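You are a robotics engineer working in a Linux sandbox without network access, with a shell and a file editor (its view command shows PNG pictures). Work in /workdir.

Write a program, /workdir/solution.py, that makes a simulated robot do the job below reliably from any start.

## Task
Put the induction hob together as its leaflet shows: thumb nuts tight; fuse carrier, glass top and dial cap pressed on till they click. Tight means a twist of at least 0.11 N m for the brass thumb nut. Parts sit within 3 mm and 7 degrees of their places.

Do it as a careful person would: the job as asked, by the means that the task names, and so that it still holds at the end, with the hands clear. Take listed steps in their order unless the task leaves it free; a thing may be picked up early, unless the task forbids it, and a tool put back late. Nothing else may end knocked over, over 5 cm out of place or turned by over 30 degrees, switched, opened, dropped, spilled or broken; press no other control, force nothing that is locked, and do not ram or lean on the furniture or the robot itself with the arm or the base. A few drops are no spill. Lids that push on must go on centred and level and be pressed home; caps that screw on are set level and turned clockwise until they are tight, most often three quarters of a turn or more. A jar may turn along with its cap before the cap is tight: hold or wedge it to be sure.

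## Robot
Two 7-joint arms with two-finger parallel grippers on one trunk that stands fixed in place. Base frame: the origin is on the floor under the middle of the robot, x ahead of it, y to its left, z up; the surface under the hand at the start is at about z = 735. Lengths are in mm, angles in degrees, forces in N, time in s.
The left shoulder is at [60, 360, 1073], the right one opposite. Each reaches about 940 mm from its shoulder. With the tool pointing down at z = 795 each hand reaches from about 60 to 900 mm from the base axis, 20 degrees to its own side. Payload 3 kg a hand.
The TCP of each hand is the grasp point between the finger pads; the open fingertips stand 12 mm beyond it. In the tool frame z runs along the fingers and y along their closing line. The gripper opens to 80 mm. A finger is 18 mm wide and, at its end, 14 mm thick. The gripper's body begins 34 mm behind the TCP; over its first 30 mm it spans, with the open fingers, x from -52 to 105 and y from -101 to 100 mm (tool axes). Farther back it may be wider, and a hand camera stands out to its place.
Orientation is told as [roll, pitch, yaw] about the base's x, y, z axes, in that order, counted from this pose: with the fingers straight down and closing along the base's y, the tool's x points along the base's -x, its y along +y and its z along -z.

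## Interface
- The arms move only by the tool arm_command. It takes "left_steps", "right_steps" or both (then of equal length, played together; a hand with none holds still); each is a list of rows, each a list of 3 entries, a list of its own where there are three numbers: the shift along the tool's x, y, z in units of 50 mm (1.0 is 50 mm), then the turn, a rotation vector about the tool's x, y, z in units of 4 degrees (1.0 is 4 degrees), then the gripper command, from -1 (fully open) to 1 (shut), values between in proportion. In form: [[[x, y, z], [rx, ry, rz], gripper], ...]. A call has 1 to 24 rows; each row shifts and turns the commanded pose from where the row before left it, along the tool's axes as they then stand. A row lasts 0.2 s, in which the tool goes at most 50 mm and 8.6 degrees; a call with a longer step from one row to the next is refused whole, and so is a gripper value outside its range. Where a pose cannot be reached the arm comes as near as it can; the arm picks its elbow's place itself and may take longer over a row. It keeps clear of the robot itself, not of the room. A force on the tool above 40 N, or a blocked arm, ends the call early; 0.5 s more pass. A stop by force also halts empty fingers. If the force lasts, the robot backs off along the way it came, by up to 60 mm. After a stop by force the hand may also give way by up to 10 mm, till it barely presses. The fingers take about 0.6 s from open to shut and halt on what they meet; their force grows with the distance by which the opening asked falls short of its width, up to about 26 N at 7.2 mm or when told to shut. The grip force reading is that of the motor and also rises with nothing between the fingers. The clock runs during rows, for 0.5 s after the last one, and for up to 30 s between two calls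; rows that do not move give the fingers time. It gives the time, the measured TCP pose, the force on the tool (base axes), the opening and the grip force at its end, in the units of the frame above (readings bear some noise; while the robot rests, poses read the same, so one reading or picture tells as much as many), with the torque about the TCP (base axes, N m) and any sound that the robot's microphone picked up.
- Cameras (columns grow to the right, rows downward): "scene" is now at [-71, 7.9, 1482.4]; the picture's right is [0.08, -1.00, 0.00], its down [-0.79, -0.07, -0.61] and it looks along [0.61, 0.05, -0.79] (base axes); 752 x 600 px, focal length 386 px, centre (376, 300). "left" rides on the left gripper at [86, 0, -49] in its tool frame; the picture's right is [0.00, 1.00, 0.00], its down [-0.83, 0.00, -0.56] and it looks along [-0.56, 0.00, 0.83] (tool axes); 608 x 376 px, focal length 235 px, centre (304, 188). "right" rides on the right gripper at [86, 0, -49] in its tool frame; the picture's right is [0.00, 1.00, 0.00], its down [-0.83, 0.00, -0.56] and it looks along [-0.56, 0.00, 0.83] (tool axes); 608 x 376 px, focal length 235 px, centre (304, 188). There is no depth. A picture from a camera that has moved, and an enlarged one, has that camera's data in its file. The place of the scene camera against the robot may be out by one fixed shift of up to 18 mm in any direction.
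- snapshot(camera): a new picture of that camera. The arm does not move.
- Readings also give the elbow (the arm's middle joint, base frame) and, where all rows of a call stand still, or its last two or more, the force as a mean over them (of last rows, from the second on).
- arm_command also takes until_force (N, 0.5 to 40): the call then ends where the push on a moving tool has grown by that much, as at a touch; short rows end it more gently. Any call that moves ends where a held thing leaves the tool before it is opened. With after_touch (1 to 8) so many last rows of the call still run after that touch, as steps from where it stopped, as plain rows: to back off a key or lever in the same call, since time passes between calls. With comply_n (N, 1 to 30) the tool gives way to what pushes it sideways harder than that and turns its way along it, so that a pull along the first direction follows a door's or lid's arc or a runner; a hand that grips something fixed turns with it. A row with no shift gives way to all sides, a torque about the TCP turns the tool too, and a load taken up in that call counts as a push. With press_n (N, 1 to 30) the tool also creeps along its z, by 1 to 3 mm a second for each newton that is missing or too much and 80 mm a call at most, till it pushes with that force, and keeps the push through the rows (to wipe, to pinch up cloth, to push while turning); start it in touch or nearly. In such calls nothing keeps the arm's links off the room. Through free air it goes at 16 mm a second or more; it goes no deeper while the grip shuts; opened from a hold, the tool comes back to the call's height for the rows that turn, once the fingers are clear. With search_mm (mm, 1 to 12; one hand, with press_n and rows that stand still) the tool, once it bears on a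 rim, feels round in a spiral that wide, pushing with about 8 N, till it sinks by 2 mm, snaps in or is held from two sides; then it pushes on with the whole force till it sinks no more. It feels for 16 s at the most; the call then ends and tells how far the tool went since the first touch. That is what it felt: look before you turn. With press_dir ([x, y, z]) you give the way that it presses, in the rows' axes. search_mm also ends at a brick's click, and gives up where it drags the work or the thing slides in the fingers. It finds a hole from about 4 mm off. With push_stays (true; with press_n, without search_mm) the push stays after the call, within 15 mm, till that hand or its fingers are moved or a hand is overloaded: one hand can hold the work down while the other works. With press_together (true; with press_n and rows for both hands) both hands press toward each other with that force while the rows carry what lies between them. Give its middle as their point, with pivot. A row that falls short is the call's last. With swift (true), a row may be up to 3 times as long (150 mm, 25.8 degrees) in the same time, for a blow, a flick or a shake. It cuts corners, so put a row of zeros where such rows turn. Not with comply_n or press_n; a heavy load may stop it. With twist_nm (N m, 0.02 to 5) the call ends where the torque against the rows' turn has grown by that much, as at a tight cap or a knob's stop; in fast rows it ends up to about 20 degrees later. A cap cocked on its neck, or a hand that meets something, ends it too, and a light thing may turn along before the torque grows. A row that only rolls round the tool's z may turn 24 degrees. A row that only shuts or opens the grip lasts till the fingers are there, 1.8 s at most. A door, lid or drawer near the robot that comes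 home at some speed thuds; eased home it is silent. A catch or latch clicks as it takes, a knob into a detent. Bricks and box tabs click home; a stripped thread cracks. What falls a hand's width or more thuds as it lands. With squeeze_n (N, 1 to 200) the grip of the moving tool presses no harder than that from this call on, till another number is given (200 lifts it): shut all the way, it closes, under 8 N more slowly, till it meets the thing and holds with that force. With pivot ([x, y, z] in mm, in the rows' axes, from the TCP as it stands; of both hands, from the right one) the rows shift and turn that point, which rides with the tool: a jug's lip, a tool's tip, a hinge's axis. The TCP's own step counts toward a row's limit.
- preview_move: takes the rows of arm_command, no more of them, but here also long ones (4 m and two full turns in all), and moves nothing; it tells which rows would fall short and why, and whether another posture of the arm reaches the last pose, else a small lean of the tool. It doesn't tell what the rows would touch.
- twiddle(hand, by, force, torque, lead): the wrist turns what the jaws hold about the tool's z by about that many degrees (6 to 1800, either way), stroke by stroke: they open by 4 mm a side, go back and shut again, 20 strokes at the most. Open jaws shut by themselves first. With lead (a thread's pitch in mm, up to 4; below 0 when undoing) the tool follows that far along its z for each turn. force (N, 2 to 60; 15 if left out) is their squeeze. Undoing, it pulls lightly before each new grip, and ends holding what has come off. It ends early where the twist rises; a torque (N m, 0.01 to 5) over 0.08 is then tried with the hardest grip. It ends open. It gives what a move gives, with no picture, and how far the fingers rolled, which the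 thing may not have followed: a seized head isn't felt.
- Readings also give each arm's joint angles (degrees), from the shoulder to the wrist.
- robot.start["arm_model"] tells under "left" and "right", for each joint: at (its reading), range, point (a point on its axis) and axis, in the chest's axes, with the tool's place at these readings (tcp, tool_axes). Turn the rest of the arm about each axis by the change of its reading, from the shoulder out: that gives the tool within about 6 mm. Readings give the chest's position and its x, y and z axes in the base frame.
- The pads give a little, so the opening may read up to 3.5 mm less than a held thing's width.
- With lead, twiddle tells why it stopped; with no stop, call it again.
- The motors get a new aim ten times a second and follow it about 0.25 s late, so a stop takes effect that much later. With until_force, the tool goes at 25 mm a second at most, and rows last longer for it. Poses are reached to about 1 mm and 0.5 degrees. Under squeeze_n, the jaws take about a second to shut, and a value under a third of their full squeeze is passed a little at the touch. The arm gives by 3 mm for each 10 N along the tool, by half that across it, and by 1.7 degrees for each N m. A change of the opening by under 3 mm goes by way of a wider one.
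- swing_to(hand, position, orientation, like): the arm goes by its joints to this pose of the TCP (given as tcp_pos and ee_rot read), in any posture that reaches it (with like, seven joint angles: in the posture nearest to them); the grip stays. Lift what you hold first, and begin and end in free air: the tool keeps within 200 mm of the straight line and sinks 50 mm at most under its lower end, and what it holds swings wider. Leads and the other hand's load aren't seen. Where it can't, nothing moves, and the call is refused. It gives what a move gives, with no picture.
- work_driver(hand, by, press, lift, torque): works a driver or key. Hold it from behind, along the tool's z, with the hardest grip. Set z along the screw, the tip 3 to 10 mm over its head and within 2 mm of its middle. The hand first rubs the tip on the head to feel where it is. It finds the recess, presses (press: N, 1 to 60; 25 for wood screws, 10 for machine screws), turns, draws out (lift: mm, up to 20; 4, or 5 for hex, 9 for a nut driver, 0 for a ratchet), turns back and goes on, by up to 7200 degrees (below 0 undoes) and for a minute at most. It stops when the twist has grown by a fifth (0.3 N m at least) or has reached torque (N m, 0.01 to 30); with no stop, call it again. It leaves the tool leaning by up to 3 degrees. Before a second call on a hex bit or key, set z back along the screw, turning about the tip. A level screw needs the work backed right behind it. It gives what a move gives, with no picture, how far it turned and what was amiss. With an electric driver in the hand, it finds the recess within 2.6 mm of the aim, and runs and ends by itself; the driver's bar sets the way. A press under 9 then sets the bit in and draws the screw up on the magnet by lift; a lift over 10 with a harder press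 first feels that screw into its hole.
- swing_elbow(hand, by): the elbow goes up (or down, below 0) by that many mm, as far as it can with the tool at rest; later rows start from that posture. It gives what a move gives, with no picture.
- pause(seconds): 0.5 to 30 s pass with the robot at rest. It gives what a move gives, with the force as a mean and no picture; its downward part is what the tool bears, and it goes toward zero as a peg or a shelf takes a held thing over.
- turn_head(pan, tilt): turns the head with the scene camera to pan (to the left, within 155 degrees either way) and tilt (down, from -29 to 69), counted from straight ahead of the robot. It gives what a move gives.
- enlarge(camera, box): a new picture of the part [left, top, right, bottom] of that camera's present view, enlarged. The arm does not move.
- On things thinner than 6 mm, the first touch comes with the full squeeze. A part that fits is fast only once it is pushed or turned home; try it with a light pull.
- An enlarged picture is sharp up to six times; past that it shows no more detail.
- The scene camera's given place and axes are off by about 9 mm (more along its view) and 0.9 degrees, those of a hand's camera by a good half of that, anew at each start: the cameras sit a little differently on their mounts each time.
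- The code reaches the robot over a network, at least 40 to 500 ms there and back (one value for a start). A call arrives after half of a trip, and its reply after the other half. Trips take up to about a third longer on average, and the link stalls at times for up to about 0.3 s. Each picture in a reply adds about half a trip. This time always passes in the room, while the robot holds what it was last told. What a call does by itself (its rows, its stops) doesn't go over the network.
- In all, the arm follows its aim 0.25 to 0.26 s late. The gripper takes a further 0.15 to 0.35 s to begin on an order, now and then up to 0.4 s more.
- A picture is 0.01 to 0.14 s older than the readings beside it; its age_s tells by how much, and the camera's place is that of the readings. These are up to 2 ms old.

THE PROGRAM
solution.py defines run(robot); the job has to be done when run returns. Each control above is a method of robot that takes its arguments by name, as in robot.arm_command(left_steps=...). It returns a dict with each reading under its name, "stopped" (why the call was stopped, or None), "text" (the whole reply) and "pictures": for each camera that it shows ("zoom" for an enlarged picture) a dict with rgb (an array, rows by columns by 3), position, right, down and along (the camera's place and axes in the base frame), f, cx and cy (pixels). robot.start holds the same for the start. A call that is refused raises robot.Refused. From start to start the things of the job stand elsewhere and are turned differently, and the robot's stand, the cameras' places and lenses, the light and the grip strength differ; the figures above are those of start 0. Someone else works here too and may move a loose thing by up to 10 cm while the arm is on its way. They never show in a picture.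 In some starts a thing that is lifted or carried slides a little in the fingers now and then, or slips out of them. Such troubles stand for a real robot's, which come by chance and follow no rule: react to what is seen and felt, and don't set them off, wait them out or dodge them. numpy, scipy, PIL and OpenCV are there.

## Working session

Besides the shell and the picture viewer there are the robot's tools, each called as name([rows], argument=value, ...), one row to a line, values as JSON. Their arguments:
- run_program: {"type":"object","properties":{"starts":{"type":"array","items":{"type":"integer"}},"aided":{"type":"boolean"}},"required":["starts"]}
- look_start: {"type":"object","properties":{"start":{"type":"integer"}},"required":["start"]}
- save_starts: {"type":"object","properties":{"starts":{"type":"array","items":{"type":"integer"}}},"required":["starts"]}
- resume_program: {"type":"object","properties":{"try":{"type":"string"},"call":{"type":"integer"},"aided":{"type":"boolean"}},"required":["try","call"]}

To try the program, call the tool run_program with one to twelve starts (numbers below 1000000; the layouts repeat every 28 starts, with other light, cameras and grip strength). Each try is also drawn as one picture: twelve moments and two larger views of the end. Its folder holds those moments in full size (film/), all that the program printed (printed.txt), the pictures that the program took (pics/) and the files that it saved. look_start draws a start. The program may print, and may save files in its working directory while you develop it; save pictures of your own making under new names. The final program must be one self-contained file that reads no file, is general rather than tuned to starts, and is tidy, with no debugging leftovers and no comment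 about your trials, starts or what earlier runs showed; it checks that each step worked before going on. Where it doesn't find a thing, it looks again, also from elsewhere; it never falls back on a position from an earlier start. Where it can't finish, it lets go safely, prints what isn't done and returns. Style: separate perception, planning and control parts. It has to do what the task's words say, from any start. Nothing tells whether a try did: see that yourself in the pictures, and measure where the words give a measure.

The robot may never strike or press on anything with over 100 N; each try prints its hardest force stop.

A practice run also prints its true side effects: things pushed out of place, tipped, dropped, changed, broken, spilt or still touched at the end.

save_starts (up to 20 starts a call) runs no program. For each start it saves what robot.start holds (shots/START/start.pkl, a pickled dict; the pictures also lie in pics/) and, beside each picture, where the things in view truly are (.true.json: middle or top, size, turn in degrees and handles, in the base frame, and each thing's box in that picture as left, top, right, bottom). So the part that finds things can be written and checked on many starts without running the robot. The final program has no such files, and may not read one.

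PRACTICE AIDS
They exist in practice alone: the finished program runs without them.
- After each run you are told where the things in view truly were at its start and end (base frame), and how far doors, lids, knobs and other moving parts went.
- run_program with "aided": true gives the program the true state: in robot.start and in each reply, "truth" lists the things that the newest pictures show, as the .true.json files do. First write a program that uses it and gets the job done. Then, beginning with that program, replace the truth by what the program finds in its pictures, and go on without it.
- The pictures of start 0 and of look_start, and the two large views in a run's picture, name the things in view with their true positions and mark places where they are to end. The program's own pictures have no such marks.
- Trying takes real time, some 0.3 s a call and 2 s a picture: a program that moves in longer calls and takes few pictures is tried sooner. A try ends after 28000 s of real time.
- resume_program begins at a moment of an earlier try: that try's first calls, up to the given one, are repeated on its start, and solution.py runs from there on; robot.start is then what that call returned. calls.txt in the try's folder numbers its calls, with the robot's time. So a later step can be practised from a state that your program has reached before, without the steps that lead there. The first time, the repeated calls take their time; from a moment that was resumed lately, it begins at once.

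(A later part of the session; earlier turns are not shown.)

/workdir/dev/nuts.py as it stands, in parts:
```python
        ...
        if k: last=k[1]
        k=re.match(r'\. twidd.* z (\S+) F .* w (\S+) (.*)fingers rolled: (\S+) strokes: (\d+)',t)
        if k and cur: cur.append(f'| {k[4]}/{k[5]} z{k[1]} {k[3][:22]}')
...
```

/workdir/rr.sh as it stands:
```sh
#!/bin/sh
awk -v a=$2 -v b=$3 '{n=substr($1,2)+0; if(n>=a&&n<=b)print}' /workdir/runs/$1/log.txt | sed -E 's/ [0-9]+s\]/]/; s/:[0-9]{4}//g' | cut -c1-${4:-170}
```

```bash
cd /workdir && ./rr.sh 033_start141 566 600 230; echo; grep -h "twidd" runs/03[23]*/log.txt | sed -E 's/.*\) ([lr]) z/\1 z/; s/F \[[^]]*\]//; s/the twist at the wrist rose to the torque asked for/TORQUE/; s/fingers rolled//' | cut -c1-110; echo; grep "left the tool" runs/0{2[3-9],3[0-3]}*/log.txt | sed -E 's/runs.//; s/.log.txt//; s/stopped in//; s/: the held.*one//; s/F \[[^]]*\]//' | cut -c1-150; ls runs | grep -c "^0\(2[3-9]\|3\)"
```

```text
[568]   held nut 0.96 d -0.1 -0.0 -0.0 -0.0 -0.0 -0.0 w 16.9
[573]   . arm_c ('until_force', 4) l z 857.8 F [-0.4, 0.2, 0.5] w 16.9 
[574]   . arm_c ('until_force', 6) l z 854.4 F [-0.6, -0.2, 0.8] w 16.9 TOUCH
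[574] lower -> True 4.1 of 10 xy [-0.6  0.5]
[575]   . twidd ('by', 900) ('force', 30) ('torque', 0.14300000000000002) ('lead', 0.25) l z 853.3 F [0.6, -0.3, -0.4] w 28.2  fingers rolled: 900.0 strokes: 7 T -0.02
[577]   . twidd ('by', 900) ('force', 30) ('torque', 0.14300000000000002) ('lead', 0.25) l z 851.4 F [0.0, 0.0, 0.1] w 0.1 the grip shut on nothing fingers rolled: 840.0 strokes: 6 T 0.02
[581]   . arm_c ('twist_nm', 0.12100000000000001) l z 854.1 F [-0.2, 1.3, 0.6] w 0.1  T 0.02
[582] resists -> False z 854.1
[584] TROUBLE the nut does not come tight @ run _jr2 run mount tighten
[588]   fit base 0.26/0.24/..6../0.60 d 0.2 -15.0 0.0 -0.0 -0.0 -2.8
[590]   . arm_c ('until_force', 6) l z 854.3 F [0.2, 0.5, 0.2] w 26.0 
[592]   . twidd ('by', 900) ('force', 30) ('torque', 0.14300000000000002) ('lead', 0.25) l z 854.4 F [-0.4, -0.8, 0.1] w 27.6 the twist at the wrist rose to the torque asked for fingers rolled: 387.0 strokes: 5 T -0.01
[596]   . arm_c ('twist_nm', 0.12100000000000001) l z 854.5 F [0.1, -0.6, -0.4] w 16.2 stopped in row 2 (left hand): the torque grew by the amount asked; the commanded pose is now the measured one T -0.08
[597] resists -> True z 854.5

l z 852.6  w 27.7  : 900.0 strokes: 7 T 0.0
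l z 853.3  w 28.0  : 900.0 strokes: 7 T 0.02
l z 853.4  w 27.8 TORQUE : 349.0 strokes: 5 T 0.02
r z 853.1  w 26.8  : 900.0 strokes: 7 T -0.04
r z 852.7  w 0.1 the grip shut on nothing : 810.0 strokes: 6 T -0.01
l z 853.0  w 28.1 TORQUE : 425.0 strokes: 5 T -0.02
r z 853.4  w 26.7  : 900.0 strokes: 6 T 0.0
r z 853.7  w 26.8  : 900.0 strokes: 6 T 0.01
r z 853.3  w 28.3 TORQUE : 356.0 strokes: 4 T 0.0
l z 854.3  w 28.1  : 900.0 strokes: 6 T 0.0
l z 853.7  w 28.0  : 900.0 strokes: 7 T -0.01
l z 853.8  w 27.9 TORQUE : 361.0 strokes: 5 T -0.05
r z 852.3  w 27.8  : 900.0 strokes: 7 T 0.02
r z 852.9  w 27.8  : 900.0 strokes: 7 T -0.05
r z 852.6  w 28.1 TORQUE : 354.0 strokes: 5 T 0.01
l z 853.5  w 26.8  : 900.0 strokes: 6 T 0.02
l z 853.6  w 27.8  : 900.0 strokes: 6 T -0.05
l z 854.2  w 27.3 TORQUE : 372.0 strokes: 4 T 0.01
l z 854.3  w 28.0  : 900.0 strokes: 7 T 0.01
l z 852.9  w 28.1  : 900.0 strokes: 7 T 0.0
l z 856.3  w 27.7  : 580.0 strokes: 8 T 0.01
r z 852.5  w 28.0  : 900.0 strokes: 7 T -0.01
r z 852.7  w 28.3  : 900.0 strokes: 7 T -0.01
r z 853.3  w 28.1 TORQUE : 377.0 strokes: 5 T -0.01
l z 853.7  w 27.9  : 900.0 strokes: 7 T 0.01
l z 853.3  w 28.0  : 900.0 strokes: 7 T -0.02
l z 853.6  w 28.0 TORQUE : 361.0 strokes: 5 T -0.02
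r z 852.6  w 28.0  : 900.0 strokes: 7 T 0.01
r z 852.4  w 27.7  : 900.0 strokes: 7 T -0.02
r z 854.2  w 27.7 TORQUE : 354.0 strokes: 5 T 0.01
r z 852.9  w 27.8  : 900.0 strokes: 6 T -0.01
r z 852.6  w 28.2  : 900.0 strokes: 6 T 0.01
r z 852.1  w 27.8 TORQUE : 363.0 strokes: 4 T -0.01
r z 853.9  w 27.8  : 900.0 strokes: 7 T 0.02
r z 852.4  w 27.7  : 900.0 strokes: 7 T 0.02
r z 853.1  w 28.2 TORQUE : 351.0 strokes: 5 T 0.03
l z 854.6  w 28.0  : 900.0 strokes: 7 T 0.02
l z 853.5  w 28.1  : 900.0 strokes: 7 T 0.0
l z 854.8  w 27.5 TORQUE : 361.0 strokes: 5 T -0.02
r z 853.3  w 28.4  : 900.0 strokes: 6 T 0.0
r z 852.6  w 27.8  : 830.0 strokes: 7 T 0.01
r z 854.1  w 27.7 TORQUE : 432.0 strokes: 5 T 0.04
l z 853.2  w 27.0  : 900.0 strokes: 6 T -0.01
l z 854.5  w 28.1  : 900.0 strokes: 6 T -0.03
l z 853.1  w 28.0 TORQUE : 393.0 strokes: 4 T -0.02
r z 853.2  w 28.0  : 900.0 strokes: 6 T 0.01
r z 852.9  w 27.9  : 900.0 strokes: 6 T 0.03
r z 854.4  w 27.3 TORQUE : 363.0 strokes: 4 T -0.01
l z 853.5  w 28.1  : 900.0 strokes: 7 T -0.03
l z 852.7  w 28.2  : 900.0 strokes: 7 T -0.01
l z 853.4  w 28.2 TORQUE : 369.0 strokes: 5 T -0.02
l z 854.2  w 28.1  : 900.0 strokes: 7 T -0.01
l z 853.2  w 27.8  : 900.0 strokes: 6 T -0.03
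l z 855.0  w 27.7 TORQUE : 384.0 strokes: 5 T -0.01
l z 853.2  w 26.8  : 900.0 strokes: 7 T -0.01
l z 854.0  w 28.2  : 900.0 strokes: 7 T 0.01
l z 853.6  w 27.6 TORQUE : 374.0 strokes: 5 T -0.02
r z 853.6  w 27.9  : 900.0 strokes: 6 T 0.01
r z 853.0  w 28.0  : 900.0 strokes: 6 T 0.0
r z 853.2  w 28.0 TORQUE : 366.0 strokes: 4 T -0.01
l z 854.0  w 27.9  : 900.0 strokes: 7 T -0.01
l z 852.6  w 28.1  : 900.0 strokes: 7 T 0.01
l z 854.4  w 27.8 TORQUE : 358.0 strokes: 5 T -0.01
l z 853.3  w 28.2  : 900.0 strokes: 7 T -0.02
l z 851.4  w 0.1 the grip shut on nothing : 840.0 strokes: 6 T 0.02
l z 854.4  w 27.6 TORQUE : 387.0 strokes: 5 T -0.01
r z 853.5  w 28.3  : 900.0 strokes: 6 T -0.01
r z 852.2  w 27.9  : 900.0 strokes: 6 T 0.0
r z 853.1  w 28.0 TORQUE : 353.0 strokes: 4 T 0.0
l z 853.2  w 28.3  : 900.0 strokes: 6 T -0.01
l z 853.0  w 28.1  : 900.0 strokes: 6 T 0.0
l z 854.3  w 27.8 TORQUE : 385.0 strokes: 4 T -0.02

023_start0:[122 251s]   . arm_c l z 783.3  w 49.9 r z 785.6 F [-1.2, -0.6, -0.1] w 49.9  row 3 (left hand)
023_start0:[185 343s]   . arm_c l z 801.4  w 50.3 r z 789.8 F [0.1, 0.3, 0.1] w 49.5  row 3 (right hand)
023_start0:[246 431s]   . arm_c l z 780.4  w 49.7 r z 787.1 F [-1.0, 0.4, 0.3] w 49.8  row 3 (left hand)
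023_start0:[1039 5020s]   . arm_c l z 890.6  w 80.3  row 2 (right hand) heard: thud stops so far: 1, the hardest at 40 N
023_start0:[1087 5087s]   . arm_c l z 794.7  w 50.6 r z 791.3 F [-0.8, 0.0, 0.2] w 49.7  row 3 (right hand) heard: pop stops so far: 1, the hardest at
023_start0:[1088 5088s]   . arm_c l z 818.9  w 49.2 r z 817.1 F [-0.5, 0.1, 0.9] w 49.2  row 3 (left hand) heard: snap stops so far: 1, the hardest at
023_start1:[100 211s]   . arm_c l z 785.9  w 50.1 r z 782.3 F [1.4, 0.2, 0.0] w 50.4  row 3 (left hand)
023_start1:[127 254s]   . arm_c l z 815.9  w 50.3 r z 825.9 F [-1.6, 0.2, 1.6] w 49.8  row 3 (left hand)
023_start1:[176 325s]   . arm_c l z 788.1  w 50.1 r z 781.5 F [1.9, -1.0, -1.1] w 49.9  row 3 (left hand)
023_start1:[928 5748s]   . arm_c l z 778.2  w 49.7 r z 766.4 F [0.3, -0.2, -0.2] w 52.9  row 3 (right hand) stops so far: 1, the hardest at 40 N
023_start1:[976 5818s]   . arm_c l z 797.6  w 49.3 r z 792.2 F [0.1, 0.6, -0.2] w 50.4  row 2 (right hand) heard: snap stops so far: 1, the hardest at
023_start10:[125 258s]   . arm_c l z 782.1  w 64.7 r z 782.6 F [-0.1, 0.1, -0.2] w 63.6  row 3 (left hand)
023_start10:[163 313s]   . arm_c l z 793.2  w 49.9 r z 786.1 F [-1.8, 0.2, -0.2] w 49.9  row 3 (left hand)
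023_start10:[222 399s]   . arm_c l z 783.2  w 49.7 r z 784.6 F [-1.1, -0.5, 0.5] w 49.7  row 3 (right hand)
023_start10:[860 2709s]   . arm_c l z 891.3  w 79.3  row 2 (right hand) heard: thud, thud
023_start10:[939 2837s]   . arm_c l z 796.4  w 50.3 r z 794.5 F [-0.6, 0.3, 0.1] w 61.7  row 3 (left hand)
023_start10:[979 2889s]   . arm_c l z 801.8  w 49.1 r z 806.4 F [-1.8, -1.9, 2.0] w 50.2  row 2 (right hand)
023_start2:[109 188s]   . arm_c l z 786.1  w 50.0 r z 778.0 F [1.0, -1.5, -0.8] w 50.1  row 3 (left hand)
023_start4:[126 281s]   . arm_c l z 785.0  w 50.0 r z 779.8 F [-0.3, -0.7, 0.2] w 50.2  row 3 (right hand)
023_start4:[189 371s]   . arm_c l z 799.7  w 50.3 r z 789.8 F [-0.4, -1.2, 0.4] w 49.9  row 3 (right hand)
023_start4:[250 456s]   . arm_c l z 784.7  w 49.9 r z 786.5 F [0.1, 0.3, -0.4] w 50.0  row 3 (left hand)
023_start4:[996 5431s]   . arm_c l z 827.8  w 65.7 r z 832.6 F [-0.3, -0.9, 1.4] w 49.5  row 3 (right hand) stops so far: 1, the hardest at 40 N
023_start4:[1044 5489s]   . arm_c l z 791.9  w 50.1 r z 797.1 F [-0.4, -2.2, -0.1] w 50.0  row 3 (right hand) stops so far: 1, the hardest at 40 N
023_start5:[121 268s]   . arm_c l z 782.7  w 50.3 r z 787.9 F [-0.3, -1.0, -0.3] w 49.1  row 3 (right hand)
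023_start5:[181 355s]   . arm_c l z 797.4  w 50.0 r z 790.8 F [0.8, -0.6, -0.7] w 50.2  row 3 (left hand)
023_start5:[242 454s]   . arm_c l z 782.6  w 50.0 r z 785.2 F [0.7, -0.4, 0.3] w 49.8  row 3 (right hand)
024_start28:[127 252s]   . arm_c l z 786.2  w 49.8 r z 784.9 F [-1.2, -0.2, -0.2] w 50.3  row 2 (left hand)
024_start28:[191 341s]   . arm_c l z 806.9  w 50.0 r z 790.7 F [0.5, -0.3, 0.5] w 49.8  row 2 (left hand)
024_start28:[252 431s]   . arm_c l z 783.7  w 49.7 r z 786.2 F [-1.5, -1.3, -0.6] w 50.3  row 2 (left hand)
024_start28:[876 1780s]   . arm_c l z 774.4  w 50.1 r z 772.1 F [0.2, -1.5, -0.4] w 49.4  row 2 (right hand)
024_start28:[927 1840s]   . arm_c l z 791.9  w 50.2 r z 791.5 F [-0.8, 0.2, -0.3] w 50.0  row 2 (right hand)
024_start31:[127 280s]   . arm_c l z 791.4  w 48.9 r z 798.5 F [0.3, -0.4, 1.1] w 50.1  row 2 (left hand)
024_start31:[193 397s]   . arm_c l z 786.2  w 48.9 r z 802.7 F [0.8, 0.6, 0.7] w 54.1  row 2 (right hand)
024_start31:[232 470s]   . arm_c l z 788.3  w 49.0 r z 792.5 F [-0.2, 0.5, 0.3] w 53.3  row 2 (left hand)
024_start34:[189 392s]   . arm_c l z 786.5  w 50.0 r z 788.8 F [0.3, -0.4, 0.0] w 49.5  row 2 (left hand)
024_start34:[248 493s]   . arm_c l z 782.4  w 50.3 r z 787.6 F [-1.8, -0.4, -0.5] w 50.0  row 1 (left hand)
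024_start35:[122 304s]   . arm_c l z 785.9  w 50.0 r z 786.6 F [-1.9, -1.2, 0.4] w 50.5  row 2 (left hand)
024_start35:[179 410s]   . arm_c l z 785.1  w 50.2 r z 786.4 F [-0.1, -0.5, -0.8] w 49.6  row 2 (left hand)
024_start35:[196 449s]   . arm_c l z 832.7  w 0.0  row 8 (left hand)
024_start35:[564 1074s]   . arm_c l z 886.0  w 0.0  row 15 (left hand) heard: thud
024_start35:[868 2018s]   . arm_c l z 780.0  w 50.3 r z 774.4 F [0.4, 0.1, 0.4] w 49.3  row 2 (right hand)
024_start35:[917 2094s]   . arm_c l z 794.8  w 50.1 r z 794.0 F [0.3, 0.3, 0.1] w 50.0  row 2 (left hand)
024_start36:[143 313s]   . arm_c l z 785.7  w 63.8 r z 788.3 F [0.3, 0.3, -0.1] w 49.4  row 2 (left hand)
024_start36:[206 409s]   . arm_c l z 799.3  w 50.5 r z 790.4 F [0.2, -0.2, 1.2] w 49.5  row 2 (right hand)
024_start36:[270 505s]   . arm_c l z 786.1  w 49.5 r z 788.4 F [0.6, 0.0, 0.0] w 49.5  row 2 (left hand)
024_start37:[114 267s]   . arm_c l z 787.0  w 49.9 r z 783.7 F [0.6, -1.1, -0.7] w 50.0  row 2 (left hand)
024_start37:[156 331s]   . arm_c l z 787.2  w 50.2 r z 798.7 F [-0.4, -0.1, -0.6] w 50.0  row 2 (right hand)
024_start37:[247 479s]   . arm_c l z 786.3  w 50.0 r z 782.8 F [0.6, -0.1, -0.1] w 49.7  row 2 (left hand)
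024_start37:[613 1081s]   . arm_c r z 879.3  w 0.0  row 11 (right hand) heard: thud
024_start37:[919 2009s]   . arm_c l z 766.9  w 49.8 r z 775.9 F [-0.1, -0.5, -0.6] w 49.4  row 2 (right hand)
024_start37:[970 2087s]   . arm_c l z 787.3  w 50.1 r z 797.7 F [-0.4, -0.6, -1.2] w 49.6  row 2 (right hand)
024_start39:[424 652s]   . arm_c l z 892.7  w 0.1  row 16 (left hand)
024_start39:[727 1494s]   . arm_c l z 769.9  w 49.9 r z 773.9 F [0.1, -0.8, -0.3] w 53.6  row 2 (right hand)
024_start39:[815 1608s]   . arm_c l z 792.6  w 50.1 r z 795.8 F [-0.4, 0.3, -0.8] w 50.2  row 2 (right hand) stops so far: 1, the hardest at 40 N
024_start39:[816 1609s]   . arm_c l z 792.6  w 50.1 r z 795.7 F [0.5, -0.1, 0.9] w 50.2  row 1 (left hand) stops so far: 1, the hardest at 40 N
024_start41:[117 236s]   . arm_c l z 785.9  w 64.0 r z 786.1 F [0.5, 0.7, -0.7] w 63.6  row 2 (right hand)
024_start42:[147 272s]   . arm_c l z 785.3  w 64.8 r z 788.3 F [0.4, -0.7, 0.2] w 49.7  row 2 (right hand)
024_start42:[188 326s]   . arm_c l z 791.9  w 50.4 r z 787.0 F [-1.3, 0.2, -1.0] w 50.2  row 1 (left hand)
024_start42:[244 404s]   . arm_c l z 793.6  w 63.6 r z 783.9 F [-3.0, 1.1, -0.2] w 50.0  row 2 (left hand)
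024_start42:[467 700s]   . arm_c l z 889.0  w 0.0  row 7 (left hand)
024_start42:[528 796s]   . arm_c l z 890.2  w 0.0  row 15 (left hand) heard: thud
024_start42:[667 967s]   . arm_c l z 873.2  w 0.4  row 16 (left hand) heard: thud
024_start42:[1088 2012s]   . arm_c l z 780.3  w 50.5 r z 775.7 F [0.1, 0.0, 0.3] w 63.6  row 2 (right hand)
024_start42:[1137 2070s]   . arm_c l z 798.2  w 63.9 r z 794.4 F [0.4, -0.6, -0.4] w 60.9  row 2 (right hand)
024_start44:[117 270s]   . arm_c l z 785.1  w 50.4 r z 784.2 F [0.8, -0.2, -0.5] w 50.2  row 2 (right hand)
024_start44:[179 381s]   . arm_c l z 785.2  w 49.8 r z 787.4 F [-1.3, -0.9, -1.0] w 50.1  row 1 (left hand)
024_start44:[256 514s]   . arm_c l z 784.9  w 49.8 r z 787.2 F [-0.6, -0.3, 0.0] w 49.8  row 2 (right hand)
024_start44:[615 1134s]   . arm_c r z 888.0  w 0.3  row 17 (right hand)
024_start44:[921 2124s]   . arm_c l z 778.4  w 63.8 r z 771.9 F [0.8, -1.0, 1.1] w 49.7  row 2 (left hand)
024_start44:[973 2201s]   . arm_c l z 798.0  w 49.7 r z 794.0 F [0.6, -1.8, -1.1] w 49.4  row 2 (left hand)
025_start40:[750 1459s]   . arm_c l z 792.4  w 50.1 r z 815.5 F [-0.6, -1.1, 0.2] w 63.8  row 2 (right hand)
025_start43:[129 248s]   . arm_c l z 786.9  w 50.1 r z 785.7 F [-0.9, 0.8, -0.4] w 50.2  row 2 (left hand)
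025_start43:[195 338s]   . arm_c l z 808.3  w 49.9 r z 787.0 F [-0.2, -0.3, -0.3] w 50.2  row 2 (right hand)
025_start43:[259 427s]   . arm_c l z 783.5  w 50.0 r z 786.0 F [-2.2, -1.7, 0.9] w 50.0  row 1 (left hand)
025_start43:[582 905s]   . arm_c l z 879.8  w 0.0  row 10 (left hand) heard: thud
025_start43:[891 1782s]   . arm_c l z 772.7  w 50.1 r z 774.4 F [0.8, -0.3, 0.3] w 49.3  row 2 (right hand)
025_start43:[941 1843s]   . arm_c l z 790.8  w 49.8 r z 795.8 F [0.5, -1.6, 0.0] w 49.9  row 2 (left hand)
025_start45:[121 247s]   . arm_c l z 796.1  w 50.1 r z 787.6 F [0.2, -0.1, -0.4] w 50.1  row 2 (right hand)
025_start45:[164 302s]   . arm_c l z 800.4  w 64.3 r z 786.9 F [-0.5, 0.0, -0.5] w 64.1  row 2 (left hand)
025_start45:[266 450s]   . arm_c l z 784.6  w 64.6 r z 788.7 F [-4.4, -1.7, 0.0] w 41.9  row 2 (left hand)
025_start46:[120 231s]   . arm_c l z 784.7  w 51.0 r z 785.2 F [-1.0, 0.1, 0.4] w 54.3  row 2 (left hand)
025_start46:[121 233s]   . arm_c l z 783.5  w 50.1 r z 786.2 F [0.7, -0.3, 0.3] w 50.2  row 2 (left hand)
025_start46:[160 289s]   . arm_c l z 793.2  w 62.1 r z 785.3 F [-2.3, -0.6, -0.1] w 40.7  row 2 (left hand)
025_start46:[161 290s]   . arm_c l z 791.7  w 49.3 r z 785.2 F [-0.7, 0.6, -0.3] w 49.6  row 2 (left hand)
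025_start46:[220 380s]   . arm_c l z 794.2  w 49.6 r z 786.8 F [-1.4, 0.1, -0.8] w 50.0  row 2 (left hand)
025_start47:[162 311s]   . arm_c l z 784.8  w 50.2 r z 792.6 F [0.8, 0.8, -0.2] w 50.0  row 2 (right hand)
025_start47:[204 375s]   . arm_c l z 805.2  w 49.7 r z 787.5 F [0.4, -1.5, -0.8] w 49.1  row 2 (right hand)
025_start47:[293 512s]   . arm_c l z 793.7  w 49.2 r z 787.9 F [-0.5, -0.4, -0.9] w 49.3  row 2 (right hand)
025_start47:[921 1908s]   . arm_c l z 765.6  w 50.0 r z 775.1 F [-0.9, 0.1, -0.6] w 49.4  row 2 (right hand)
025_start47:[971 1980s]   . arm_c l z 797.5  w 49.6 r z 795.3 F [0.1, -0.9, 0.0] w 49.4  row 2 (left hand)
025_start48:[106 219s]   . arm_c l z 787.2  w 64.1 r z 783.9 F [-1.4, -0.3, -0.2] w 50.6  row 2 (left hand)
025_start48:[159 302s]   . arm_c l z 784.3  w 50.4 r z 786.7 F [-1.7, 1.5, 1.1] w 41.7  row 2 (left hand)
025_start48:[160 303s]   . arm_c l z 785.5  w 49.7 r z 786.5 F [-0.3, 0.0, 0.5] w 50.2  row 2 (left hand)
025_start48:[475 727s]   . arm_c l z 890.1  w 0.1  row 24 (left hand)
025_start48:[619 954s]   . arm_c r z 781.0  w 0.0  row 7 (right hand)
< truncated lines 184-257 >
...0.6] w 50.0  row 2 (left hand) hardest press of base, trunk or arm so far
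028_start73:[977 1932s]   . arm_c l z 775.0  w 50.8 r z 767.5 F [0.9, -0.6, -0.5] w 53.3  row 2 (right hand) hardest press of base, trunk or arm so fa
028_start73:[1027 1990s]   . arm_c l z 792.8  w 50.4 r z 793.1 F [0.0, 0.5, 0.0] w 50.1  row 2 (right hand) hardest press of base, trunk or arm so far
029_start106:[116 244s]   . arm_c l z 785.8  w 41.7 r z 785.7 F [3.5, 2.9, -0.3] w 53.7  row 2 (right hand)
029_start106:[117 245s]   . arm_c l z 785.8  w 49.4 r z 785.7 F [-0.5, 0.0, 0.9] w 49.2  row 2 (right hand)
029_start106:[183 355s]   . arm_c l z 792.4  w 50.2 r z 788.0 F [-5.3, -2.6, 2.4] w 43.0  row 2 (left hand)
029_start106:[244 455s]   . arm_c l z 792.2  w 49.8 r z 785.5 F [-0.2, 1.2, 0.6] w 63.9  row 2 (left hand)
029_start106:[925 1985s]   . arm_c l z 774.8  w 50.6 r z 779.3 F [1.2, 0.7, 0.3] w 64.3  row 2 (right hand)
029_start106:[973 2055s]   . arm_c l z 794.5  w 48.0 r z 794.4 F [-0.6, -0.3, 0.2] w 49.6  row 2 (right hand)
029_start108:[114 268s]   . arm_c l z 784.1  w 50.1 r z 783.9 F [-0.3, 0.6, -0.3] w 50.1  row 2 (right hand)
029_start108:[152 333s]   . arm_c l z 806.5  w 50.2 r z 797.4 F [-0.5, 0.2, 1.4] w 49.9  row 2 (left hand)
029_start108:[208 446s]   . arm_c l z 787.2  w 50.0 r z 786.1 F [0.9, -0.9, 0.0] w 50.0  row 2 (left hand)
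029_start108:[332 675s]   . arm_c l z 883.2  w 0.1  row 13 (left hand) heard: thud
029_start108:[873 2033s]   . arm_c l z 776.1  w 49.6 r z 775.5 F [0.2, -0.6, 0.7] w 50.1  row 2 (right hand)
029_start108:[922 2109s]   . arm_c l z 794.7  w 50.4 r z 794.4 F [-0.2, -0.9, 1.1] w 50.0  row 1 (right hand)
029_start111:[129 248s]   . arm_c l z 784.9  w 42.2 r z 784.6 F [0.0, 0.1, 0.6] w 64.3  row 2 (right hand)
029_start111:[130 250s]   . arm_c l z 785.1  w 50.6 r z 784.0 F [0.3, -0.6, 0.1] w 48.3  row 2 (right hand)
029_start111:[301 513s]   . arm_c r z 879.3  w 0.0  row 7 (right hand)
029_start111:[631 1108s]   . arm_c l z 884.9  w 0.0  row 8 (left hand)
029_start111:[867 1740s]   . arm_c l z 771.5  w 50.3 r z 780.9 F [0.2, 0.3, 0.1] w 49.9  row 2 (right hand)
029_start111:[918 1814s]   . arm_c l z 794.3  w 47.0 r z 785.8 F [0.0, 0.1, -0.6] w 64.6  row 2 (left hand)
029_start85:[109 224s]   . arm_c l z 786.3  w 48.9 r z 785.4 F [0.2, 0.8, 0.5] w 49.8  row 2 (right hand)
029_start85:[139 274s]   . arm_c l z 790.5  w 48.7 r z 801.0 F [1.0, -0.5, -0.3] w 53.0  row 2 (left hand)
029_start85:[193 356s]   . arm_c l z 790.3  w 49.7 r z 782.8 F [-0.1, 0.1, 0.3] w 49.8  row 2 (left hand)
029_start85:[872 1795s]   . arm_c l z 781.3  w 49.8 r z 766.7 F [-0.3, 0.1, 0.0] w 52.8  row 2 (right hand) stops so far: 2, the hardest at 40 N
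029_start85:[924 1867s]   . arm_c l z 801.2  w 51.0 r z 795.3 F [1.9, -0.9, 0.1] w 50.0  row 2 (left hand) stops so far: 2, the hardest at 40 N
029_start86:[105 199s]   . arm_c l z 789.3  w 49.5 r z 791.1 F [-0.6, 0.4, 0.3] w 50.3  row 2 (right hand)
029_start86:[168 293s]   . arm_c r z 915.2  w 0.0  row 10 (right hand) heard: thud
029_start86:[248 395s]   . arm_c r z 778.1  w 0.0  row 2 (right hand)
029_start86:[804 1639s]   . arm_c l z 771.1  w 49.9 r z 765.2 F [0.6, 0.2, -0.3] w 64.0  row 2 (right hand)
029_start86:[846 1703s]   . arm_c l z 807.5  w 49.3 r z 797.9 F [1.5, -1.6, -2.7] w 50.5  row 2 (left hand) right hand out of reach, approached as far
029_start86:[896 1782s]   . arm_c l z 780.8  w 54.0 r z 774.6 F [4.2, -6.3, -5.0] w 48.5  row 2 (left hand) heard: snap
029_start88:[116 225s]   . arm_c l z 784.3  w 49.7 r z 781.6 F [0.0, 0.0, -0.4] w 49.9  row 2 (left hand)
029_start88:[181 315s]   . arm_c l z 803.2  w 50.2 r z 789.1 F [0.3, 0.3, 0.3] w 50.0  row 2 (right hand)
029_start88:[243 406s]   . arm_c l z 785.6  w 49.6 r z 790.0 F [-0.8, 0.4, 0.2] w 50.0  row 2 (left hand)
029_start88:[934 1739s]   . arm_c l z 772.9  w 51.5 r z 776.2 F [-0.8, -1.4, -0.5] w 49.7  row 2 (right hand)
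029_start88:[983 1798s]   . arm_c l z 792.1  w 50.2 r z 794.7 F [-0.1, -0.7, 0.9] w 49.8  row 2 (right hand)
029_start93:[137 254s]   . arm_c l z 788.4  w 49.7 r z 783.0 F [1.5, -1.1, -0.4] w 50.2  row 2 (left hand)
029_start93:[176 311s]   . arm_c l z 787.4  w 49.9 r z 798.2 F [-0.5, -0.1, -0.3] w 49.9  row 2 (left hand)
029_start93:[233 403s]   . arm_c r z 787.6  w 0.1  row 1 (right hand)
029_start93:[258 442s]   . arm_c l z 789.5  w 49.9 r z 785.7 F [-0.6, -0.1, -0.3] w 50.1  row 2 (left hand)
029_start93:[484 770s]   . arm_c r z 872.0  w 0.3  row 9 (right hand)
029_start93:[764 1351s]   . arm_c l z 855.5  w 0.0  row 8 (left hand) stops so far: 1, the hardest at 40 N
029_start95:[738 1629s]   . arm_c l z 773.0  w 50.7 r z 770.9 F [1.7, -0.5, 0.8] w 55.9  row 2 (right hand) stops so far: 1, the hardest at 40 N
029_start95:[788 1696s]   . arm_c l z 782.9  w 64.4 r z 793.2 F [-0.8, -1.0, 0.1] w 64.3  row 2 (left hand) stops so far: 1, the hardest at 40 N
029_start96:[730 1459s]   . arm_c l z 773.6  w 49.9 r z 771.2 F [-0.3, -0.5, 0.4] w 49.1  row 2 (right hand)
029_start96:[779 1519s]   . arm_c l z 785.4  w 64.1 r z 793.8 F [-1.5, -1.3, 0.1] w 49.2  row 2 (left hand)
029_start97:[140 277s]   . arm_c l z 783.9  w 50.6 r z 783.4 F [1.0, -0.1, -0.4] w 50.2  row 2 (right hand)
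029_start97:[141 278s]   . arm_c l z 783.8  w 50.2 r z 783.3 F [0.0, -0.8, -0.1] w 50.4  row 2 (left hand)
029_start97:[182 339s]   . arm_c l z 788.0  w 50.2 r z 784.3 F [2.2, 0.3, -1.7] w 50.0  row 1 (right hand)
029_start97:[860 1752s]   . arm_c l z 773.1  w 49.3 r z 775.3 F [0.3, -1.4, 0.4] w 50.4  row 2 (left hand)
029_start97:[914 1824s]   . arm_c l z 796.4  w 50.1 r z 797.2 F [2.1, -0.5, -1.1] w 50.6  row 1 (left hand)
030_start117:[123 257s]   . arm_c l z 785.3  w 43.4 r z 785.7 F [-4.6, -0.1, 1.0] w 50.2  row 2 (left hand)
030_start117:[124 258s]   . arm_c l z 785.5  w 50.3 r z 785.7 F [1.1, -0.8, -0.3] w 49.2  row 2 (right hand)
030_start117:[190 353s]   . arm_c l z 799.3  w 63.5 r z 786.3 F [-0.8, -0.7, -0.2] w 48.6  row 2 (right hand)
030_start117:[255 445s]   . arm_c l z 787.6  w 49.5 r z 789.0 F [-0.5, 0.1, -0.4] w 50.1  row 2 (left hand)
030_start117:[684 1208s]   . arm_c l z 885.0  w 0.1  row 12 (left hand) heard: thud
030_start117:[1197 3391s]   . arm_c l z 826.2  w 49.6 r z 824.2 F [0.1, -0.5, -0.4] w 53.3  row 2 (right hand)
030_start117:[1224 3499s]   . arm_c ('press_n', 28.0) ('press_together', True) l z 827.9  w 50.4 r z 823.3 F [0.0, -0.1, -0.4] w 49.7  row 7 (right ha
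030_start117:[1253 3606s]   . arm_c ('press_n', 28.0) ('press_together', True) l z 827.6  w 58.0 r z 823.9 F [0.7, -0.5, -0.8] w 64.1  row 7 (right ha
030_start118:[123 295s]   . arm_c r z 837.3  w 0.0  row 9 (right hand)
030_start118:[2219 4214s]   . arm_c l z 773.4  w 50.0 r z 769.1 F [-0.2, -0.4, 0.0] w 49.8  row 2 (right hand)
030_start118:[2269 4283s]   . arm_c l z 795.8  w 50.1 r z 794.4 F [-0.6, -0.2, 0.8] w 50.2  row 2 (left hand)
030_start119:[150 318s]   . arm_c l z 784.1  w 49.9 r z 786.0 F [-1.7, 0.0, -2.0] w 49.8  row 1 (left hand)
030_start119:[211 424s]   . arm_c l z 784.1  w 50.1 r z 782.4 F [-2.1, 1.5, 0.2] w 50.4  row 2 (left hand)
030_start119:[212 425s]   . arm_c l z 783.7  w 49.9 r z 782.7 F [0.0, -0.2, -0.3] w 49.8  row 2 (right hand)
030_start119:[1019 2270s]   . arm_c l z 772.7  w 45.6 r z 778.2 F [0.1, -0.2, -0.2] w 52.9  row 2 (right hand)
030_start119:[1074 2354s]   . arm_c l z 790.0  w 49.3 r z 796.1 F [0.8, 0.0, 0.1] w 53.5  row 2 (left hand)
030_start120:[142 265s]   . arm_c l z 784.5  w 50.3 r z 786.3 F [-0.3, 0.1, 0.9] w 49.8  row 2 (left hand)
030_start120:[206 346s]   . arm_c l z 799.5  w 49.9 r z 790.9 F [0.5, 0.3, 0.1] w 50.1  row 2 (right hand)
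030_start120:[299 476s]   . arm_c l z 784.0  w 49.9 r z 787.3 F [-0.8, 0.2, 0.5] w 49.9  row 2 (left hand)
030_start122:[139 316s]   . arm_c l z 784.7  w 50.1 r z 786.4 F [-2.2, -0.3, 0.8] w 50.2  row 2 (left hand)
030_start122:[181 384s]   . arm_c l z 796.0  w 49.9 r z 788.1 F [-0.4, -1.8, -0.2] w 50.1  row 2 (left hand)
030_start122:[300 654s]   . arm_c l z 784.7  w 50.2 r z 786.3 F [-3.2, -0.9, -0.7] w 50.1  row 2 (left hand)
030_start126:[138 319s]   . arm_c l z 786.8  w 49.7 r z 786.9 F [-2.3, -0.1, -0.1] w 50.8  row 2 (left hand)
030_start126:[182 396s]   . arm_c l z 792.7  w 49.4 r z 786.9 F [-0.4, -0.2, -0.2] w 50.2  row 2 (left hand)
030_start126:[245 504s]   . arm_c l z 792.6  w 49.6 r z 787.3 F [-0.3, 0.3, -0.1] w 49.7  row 2 (right hand)
030_start128:[155 308s]   . arm_c l z 785.5  w 53.8 r z 784.5 F [-0.6, 0.5, -1.0] w 49.8  row 2 (right hand)
030_start128:[215 398s]   . arm_c l z 785.5  w 64.5 r z 788.1 F [-3.6, 0.3, 0.3] w 44.3  row 2 (left hand)
030_start128:[269 483s]   . arm_c l z 785.4  w 45.7 r z 785.7 F [-1.6, -0.8, -0.3] w 49.9  row 2 (left hand)
030_start128:[1697 4450s]   . arm_c l z 770.0  w 51.2 r z 773.7 F [0.5, -0.3, -0.1] w 54.9  row 2 (right hand)
030_start128:[1746 4516s]   . arm_c l z 796.0  w 50.9 r z 795.5 F [0.5, 0.3, -0.4] w 49.0  row 2 (right hand)
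030_start128:[1747 4517s]   . arm_c l z 796.0  w 49.0 r z 795.0 F [0.1, 0.3, 0.0] w 50.1  row 2 (left hand)
030_start130:[123 236s]   . arm_c l z 786.2  w 50.7 r z 787.0 F [-1.6, -0.9, 0.0] w 50.3  row 1 (left hand)
030_start130:[168 294s]   . arm_c l z 792.2  w 50.2 r z 787.8 F [-3.0, -2.3, 0.3] w 50.6  row 2 (left hand)
030_start130:[232 396s]   . arm_c l z 791.5  w 64.1 r z 789.8 F [-0.2, 0.1, 0.2] w 50.2  row 2 (right hand)
030_start130:[1278 2058s]   . arm_c l z 858.8  w 0.0  row 7 (left hand)
030_start130:[1424 2268s]   . arm_c r z 775.9  w 0.1  row 3 (right hand)
030_start130:[1638 3610s]   . arm_c r z 873.6  w 0.0  row 9 (right hand) heard: thud
030_start130:[1768 3811s]   . arm_c l z 864.9  w 50.2 r z 865.9 F [0.0, 0.0, -0.2] w 49.5  row 4 (right hand)
030_start130:[1787 3859s]   . arm_c l z 838.4  w 49.9 r z 836.8 F [-0.2, -0.6, -0.7] w 50.4  row 3 (right hand)
030_start130:[1809 3907s]   . arm_c l z 855.7  w 50.0 r z 853.6 F [-0.7, 0.4, 0.1] w 49.2  row 4 (right hand)
031_start60:[245 411s]   . arm_c r z 828.3  w 0.0  row 10 (right hand)
032_start131:[157 334s]   . arm_c l z 785.7  w 50.1 r z 785.0 F [1.8, 0.4, -0.6] w 50.0  row 2 (right hand)
032_start131:[196 407s]   . arm_c l z 806.4  w 41.8 r z 792.4 F [-1.1, -3.4, 0.7] w 50.0  row 2 (right hand)
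032_start131:[285 572s]   . arm_c l z 784.3  w 49.6 r z 786.9 F [0.2, 0.5, -0.6] w 63.6  row 2 (left hand)
032_start131:[980 2257s]   . arm_c l z 768.5  w 50.0 r z 774.7 F [-0.3, 0.4, -0.8] w 63.7  row 2 (right hand)
032_start131:[1030 2338s]   . arm_c l z 794.5  w 49.3 r z 794.7 F [0.6, -0.4, 0.4] w 52.4  row 2 (left hand)
032_start132:[102 238s]   . arm_c l z 784.2  w 50.2 r z 785.5 F [-0.3, 0.0, -0.6] w 49.9  row 2 (left hand)
032_start132:[157 341s]   . arm_c l z 785.1  w 50.0 r z 789.0 F [0.0, 0.0, 0.4] w 50.1  row 2 (right hand)
032_start132:[850 2002s]   . arm_c l z 774.0  w 49.7 r z 773.0 F [-0.1, 0.2, -0.5] w 53.0  row 2 (right hand)
032_start132:[901 2082s]   . arm_c l z 794.3  w 49.8 r z 794.9 F [0.6, -0.4, -0.1] w 49.8  row 2 (right hand)
032_start133:[697 1724s]   . arm_c l z 771.3  w 50.0 r z 774.9 F [-0.3, 0.1, -0.7] w 48.7  row 2 (right hand)
032_start133:[748 1805s]   . arm_c l z 795.2  w 50.0 r z 795.0 F [-0.2, -0.8, 0.0] w 49.7  row 2 (left hand)
032_start135:[168 370s]   . arm_c l z 783.8  w 50.2 r z 785.5 F [-0.7, -1.3, 0.0] w 49.7  row 2 (left hand)
032_start135:[230 492s]   . arm_c l z 800.5  w 64.2 r z 787.2 F [-2.8, -0.4, -2.0] w 49.1  row 2 (left hand)
032_start135:[231 494s]   . arm_c l z 801.0  w 48.1 r z 787.0 F [-0.2, 0.3, 0.5] w 49.6  row 1 (left hand)
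032_start135:[285 592s]   . arm_c l z 786.4  w 63.9 r z 785.0 F [-1.0, 0.0, 0.4] w 49.6  row 2 (left hand)
032_start135:[979 2178s]   . arm_c l z 776.4  w 50.4 r z 769.5 F [1.0, -0.2, -0.8] w 49.9  row 2 (right hand)
032_start135:[980 2180s]   . arm_c l z 776.2  w 50.3 r z 769.2 F [0.4, 0.5, 0.1] w 49.9  row 1 (right hand)
032_start135:[1031 2266s]   . arm_c l z 797.5  w 63.6 r z 794.3 F [0.3, -2.0, -1.5] w 48.9  row 2 (right hand)
032_start138:[120 260s]   . arm_c l z 783.2  w 50.0 r z 785.0 F [1.0, 0.7, -0.2] w 49.8  row 2 (left hand)
032_start138:[187 374s]   . arm_c l z 802.7  w 50.2 r z 792.5 F [1.0, -1.4, 0.6] w 49.9  row 2 (right hand)
032_start138:[248 484s]   . arm_c l z 782.4  w 50.1 r z 788.2 F [0.0, -0.5, -0.4] w 49.5  row 2 (left hand)
032_start138:[837 1866s]   . arm_c l z 777.2  w 49.9 r z 765.8 F [0.2, -0.1, -0.4] w 49.1  row 2 (right hand)
032_start138:[888 1938s]   . arm_c l z 786.2  w 50.2 r z 792.5 F [1.1, -0.8, 0.8] w 50.0  row 2 (right hand)
032_start139:[130 264s]   . arm_c l z 784.3  w 44.6 r z 783.6 F [-0.5, -0.5, -0.7] w 63.5  row 2 (right hand)
032_start139:[174 342s]   . arm_c l z 794.7  w 64.1 r z 786.6 F [0.4, -0.6, -0.7] w 50.7  row 2 (left hand)
032_start139:[175 343s]   . arm_c l z 794.6  w 49.7 r z 785.3 F [-0.1, 0.5, 0.8] w 50.6  row 2 (left hand)
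032_start139:[220 421s]   . arm_c l z 794.5  w 42.2 r z 785.4 F [-2.4, -1.0, -1.2] w 50.0  row 2 (right hand)
032_start139:[937 2074s]   . arm_c l z 774.4  w 50.5 r z 773.0 F [-1.0, -1.8, 0.7] w 49.7  row 2 (left hand)
032_start139:[990 2159s]   . arm_c l z 803.3  w 64.7 r z 796.1 F [0.5, -1.3, -0.3] w 49.7  row 2 (left hand)
032_start140:[118 276s]   . arm_c l z 783.3  w 49.8 r z 787.3 F [-0.5, 0.2, -0.2] w 50.0  row 2 (right hand)
032_start140:[181 395s]   . arm_c l z 800.9  w 50.0 r z 792.1 F [-0.2, 0.9, -0.3] w 50.3  row 2 (right hand)
032_start140:[259 562s]   . arm_c l z 784.9  w 50.2 r z 787.4 F [-1.3, -0.1, 0.3] w 50.3  row 2 (left hand)
032_start140:[856 2117s]   . arm_c l z 773.7  w 49.9 r z 775.7 F [0.3, 0.0, -0.7] w 49.5  row 2 (right hand)
032_start140:[907 2203s]   . arm_c l z 794.4  w 50.2 r z 793.8 F [0.6, -1.0, -0.4] w 49.5  row 2 (left hand)
033_start141:[216 386s]   . arm_c l z 898.3  w 0.3  row 14 (left hand) heard: thud
033_start141:[824 1748s]   . arm_c l z 782.1  w 49.5 r z 768.2 F [0.4, -0.6, -0.4] w 49.8  row 2 (right hand)
033_start141:[873 1821s]   . arm_c l z 799.6  w 50.2 r z 793.3 F [0.3, -0.7, 1.2] w 52.0  row 2 (right hand)
033_start142:[103 163s]   . arm_c l z 789.9  w 61.6 r z 791.8 F [0.2, 1.1, 0.2] w 50.4  row 2 (left hand)
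033_start142:[141 214s]   . arm_c l z 794.8  w 52.6 r z 807.8 F [-0.3, 0.2, 0.1] w 50.1  row 2 (left hand)
033_start142:[188 272s]   . arm_c l z 784.8  w 50.3 r z 786.6 F [0.0, -0.1, 0.4] w 64.2  row 2 (right hand)
033_start142:[294 406s]   . arm_c r z 883.5  w 0.0  row 9 (right hand) heard: thud, thud
033_start143:[137 275s]   . arm_c l z 788.6  w 49.9 r z 794.2 F [0.6, -0.9, 0.1] w 50.1  row 2 (left hand)
033_start143:[194 381s]   . arm_c l z 787.5  w 49.8 r z 792.2 F [0.2, 0.0, -1.1] w 49.8  row 2 (left hand)
033_start144:[123 249s]   . arm_c l z 784.9  w 49.8 r z 783.5 F [0.0, -0.6, 0.6] w 50.2  row 2 (right hand)
033_start144:[190 351s]   . arm_c l z 800.2  w 49.6 r z 787.2 F [0.3, -0.6, 0.4] w 52.9  row 2 (right hand)
033_start144:[256 460s]   . arm_c l z 785.0  w 50.1 r z 785.1 F [0.3, 0.0, 0.2] w 53.3  row 2 (right hand)
033_start144:[272 490s]   . arm_c l z 832.1  w 0.1  row 7 (left hand)
76
```

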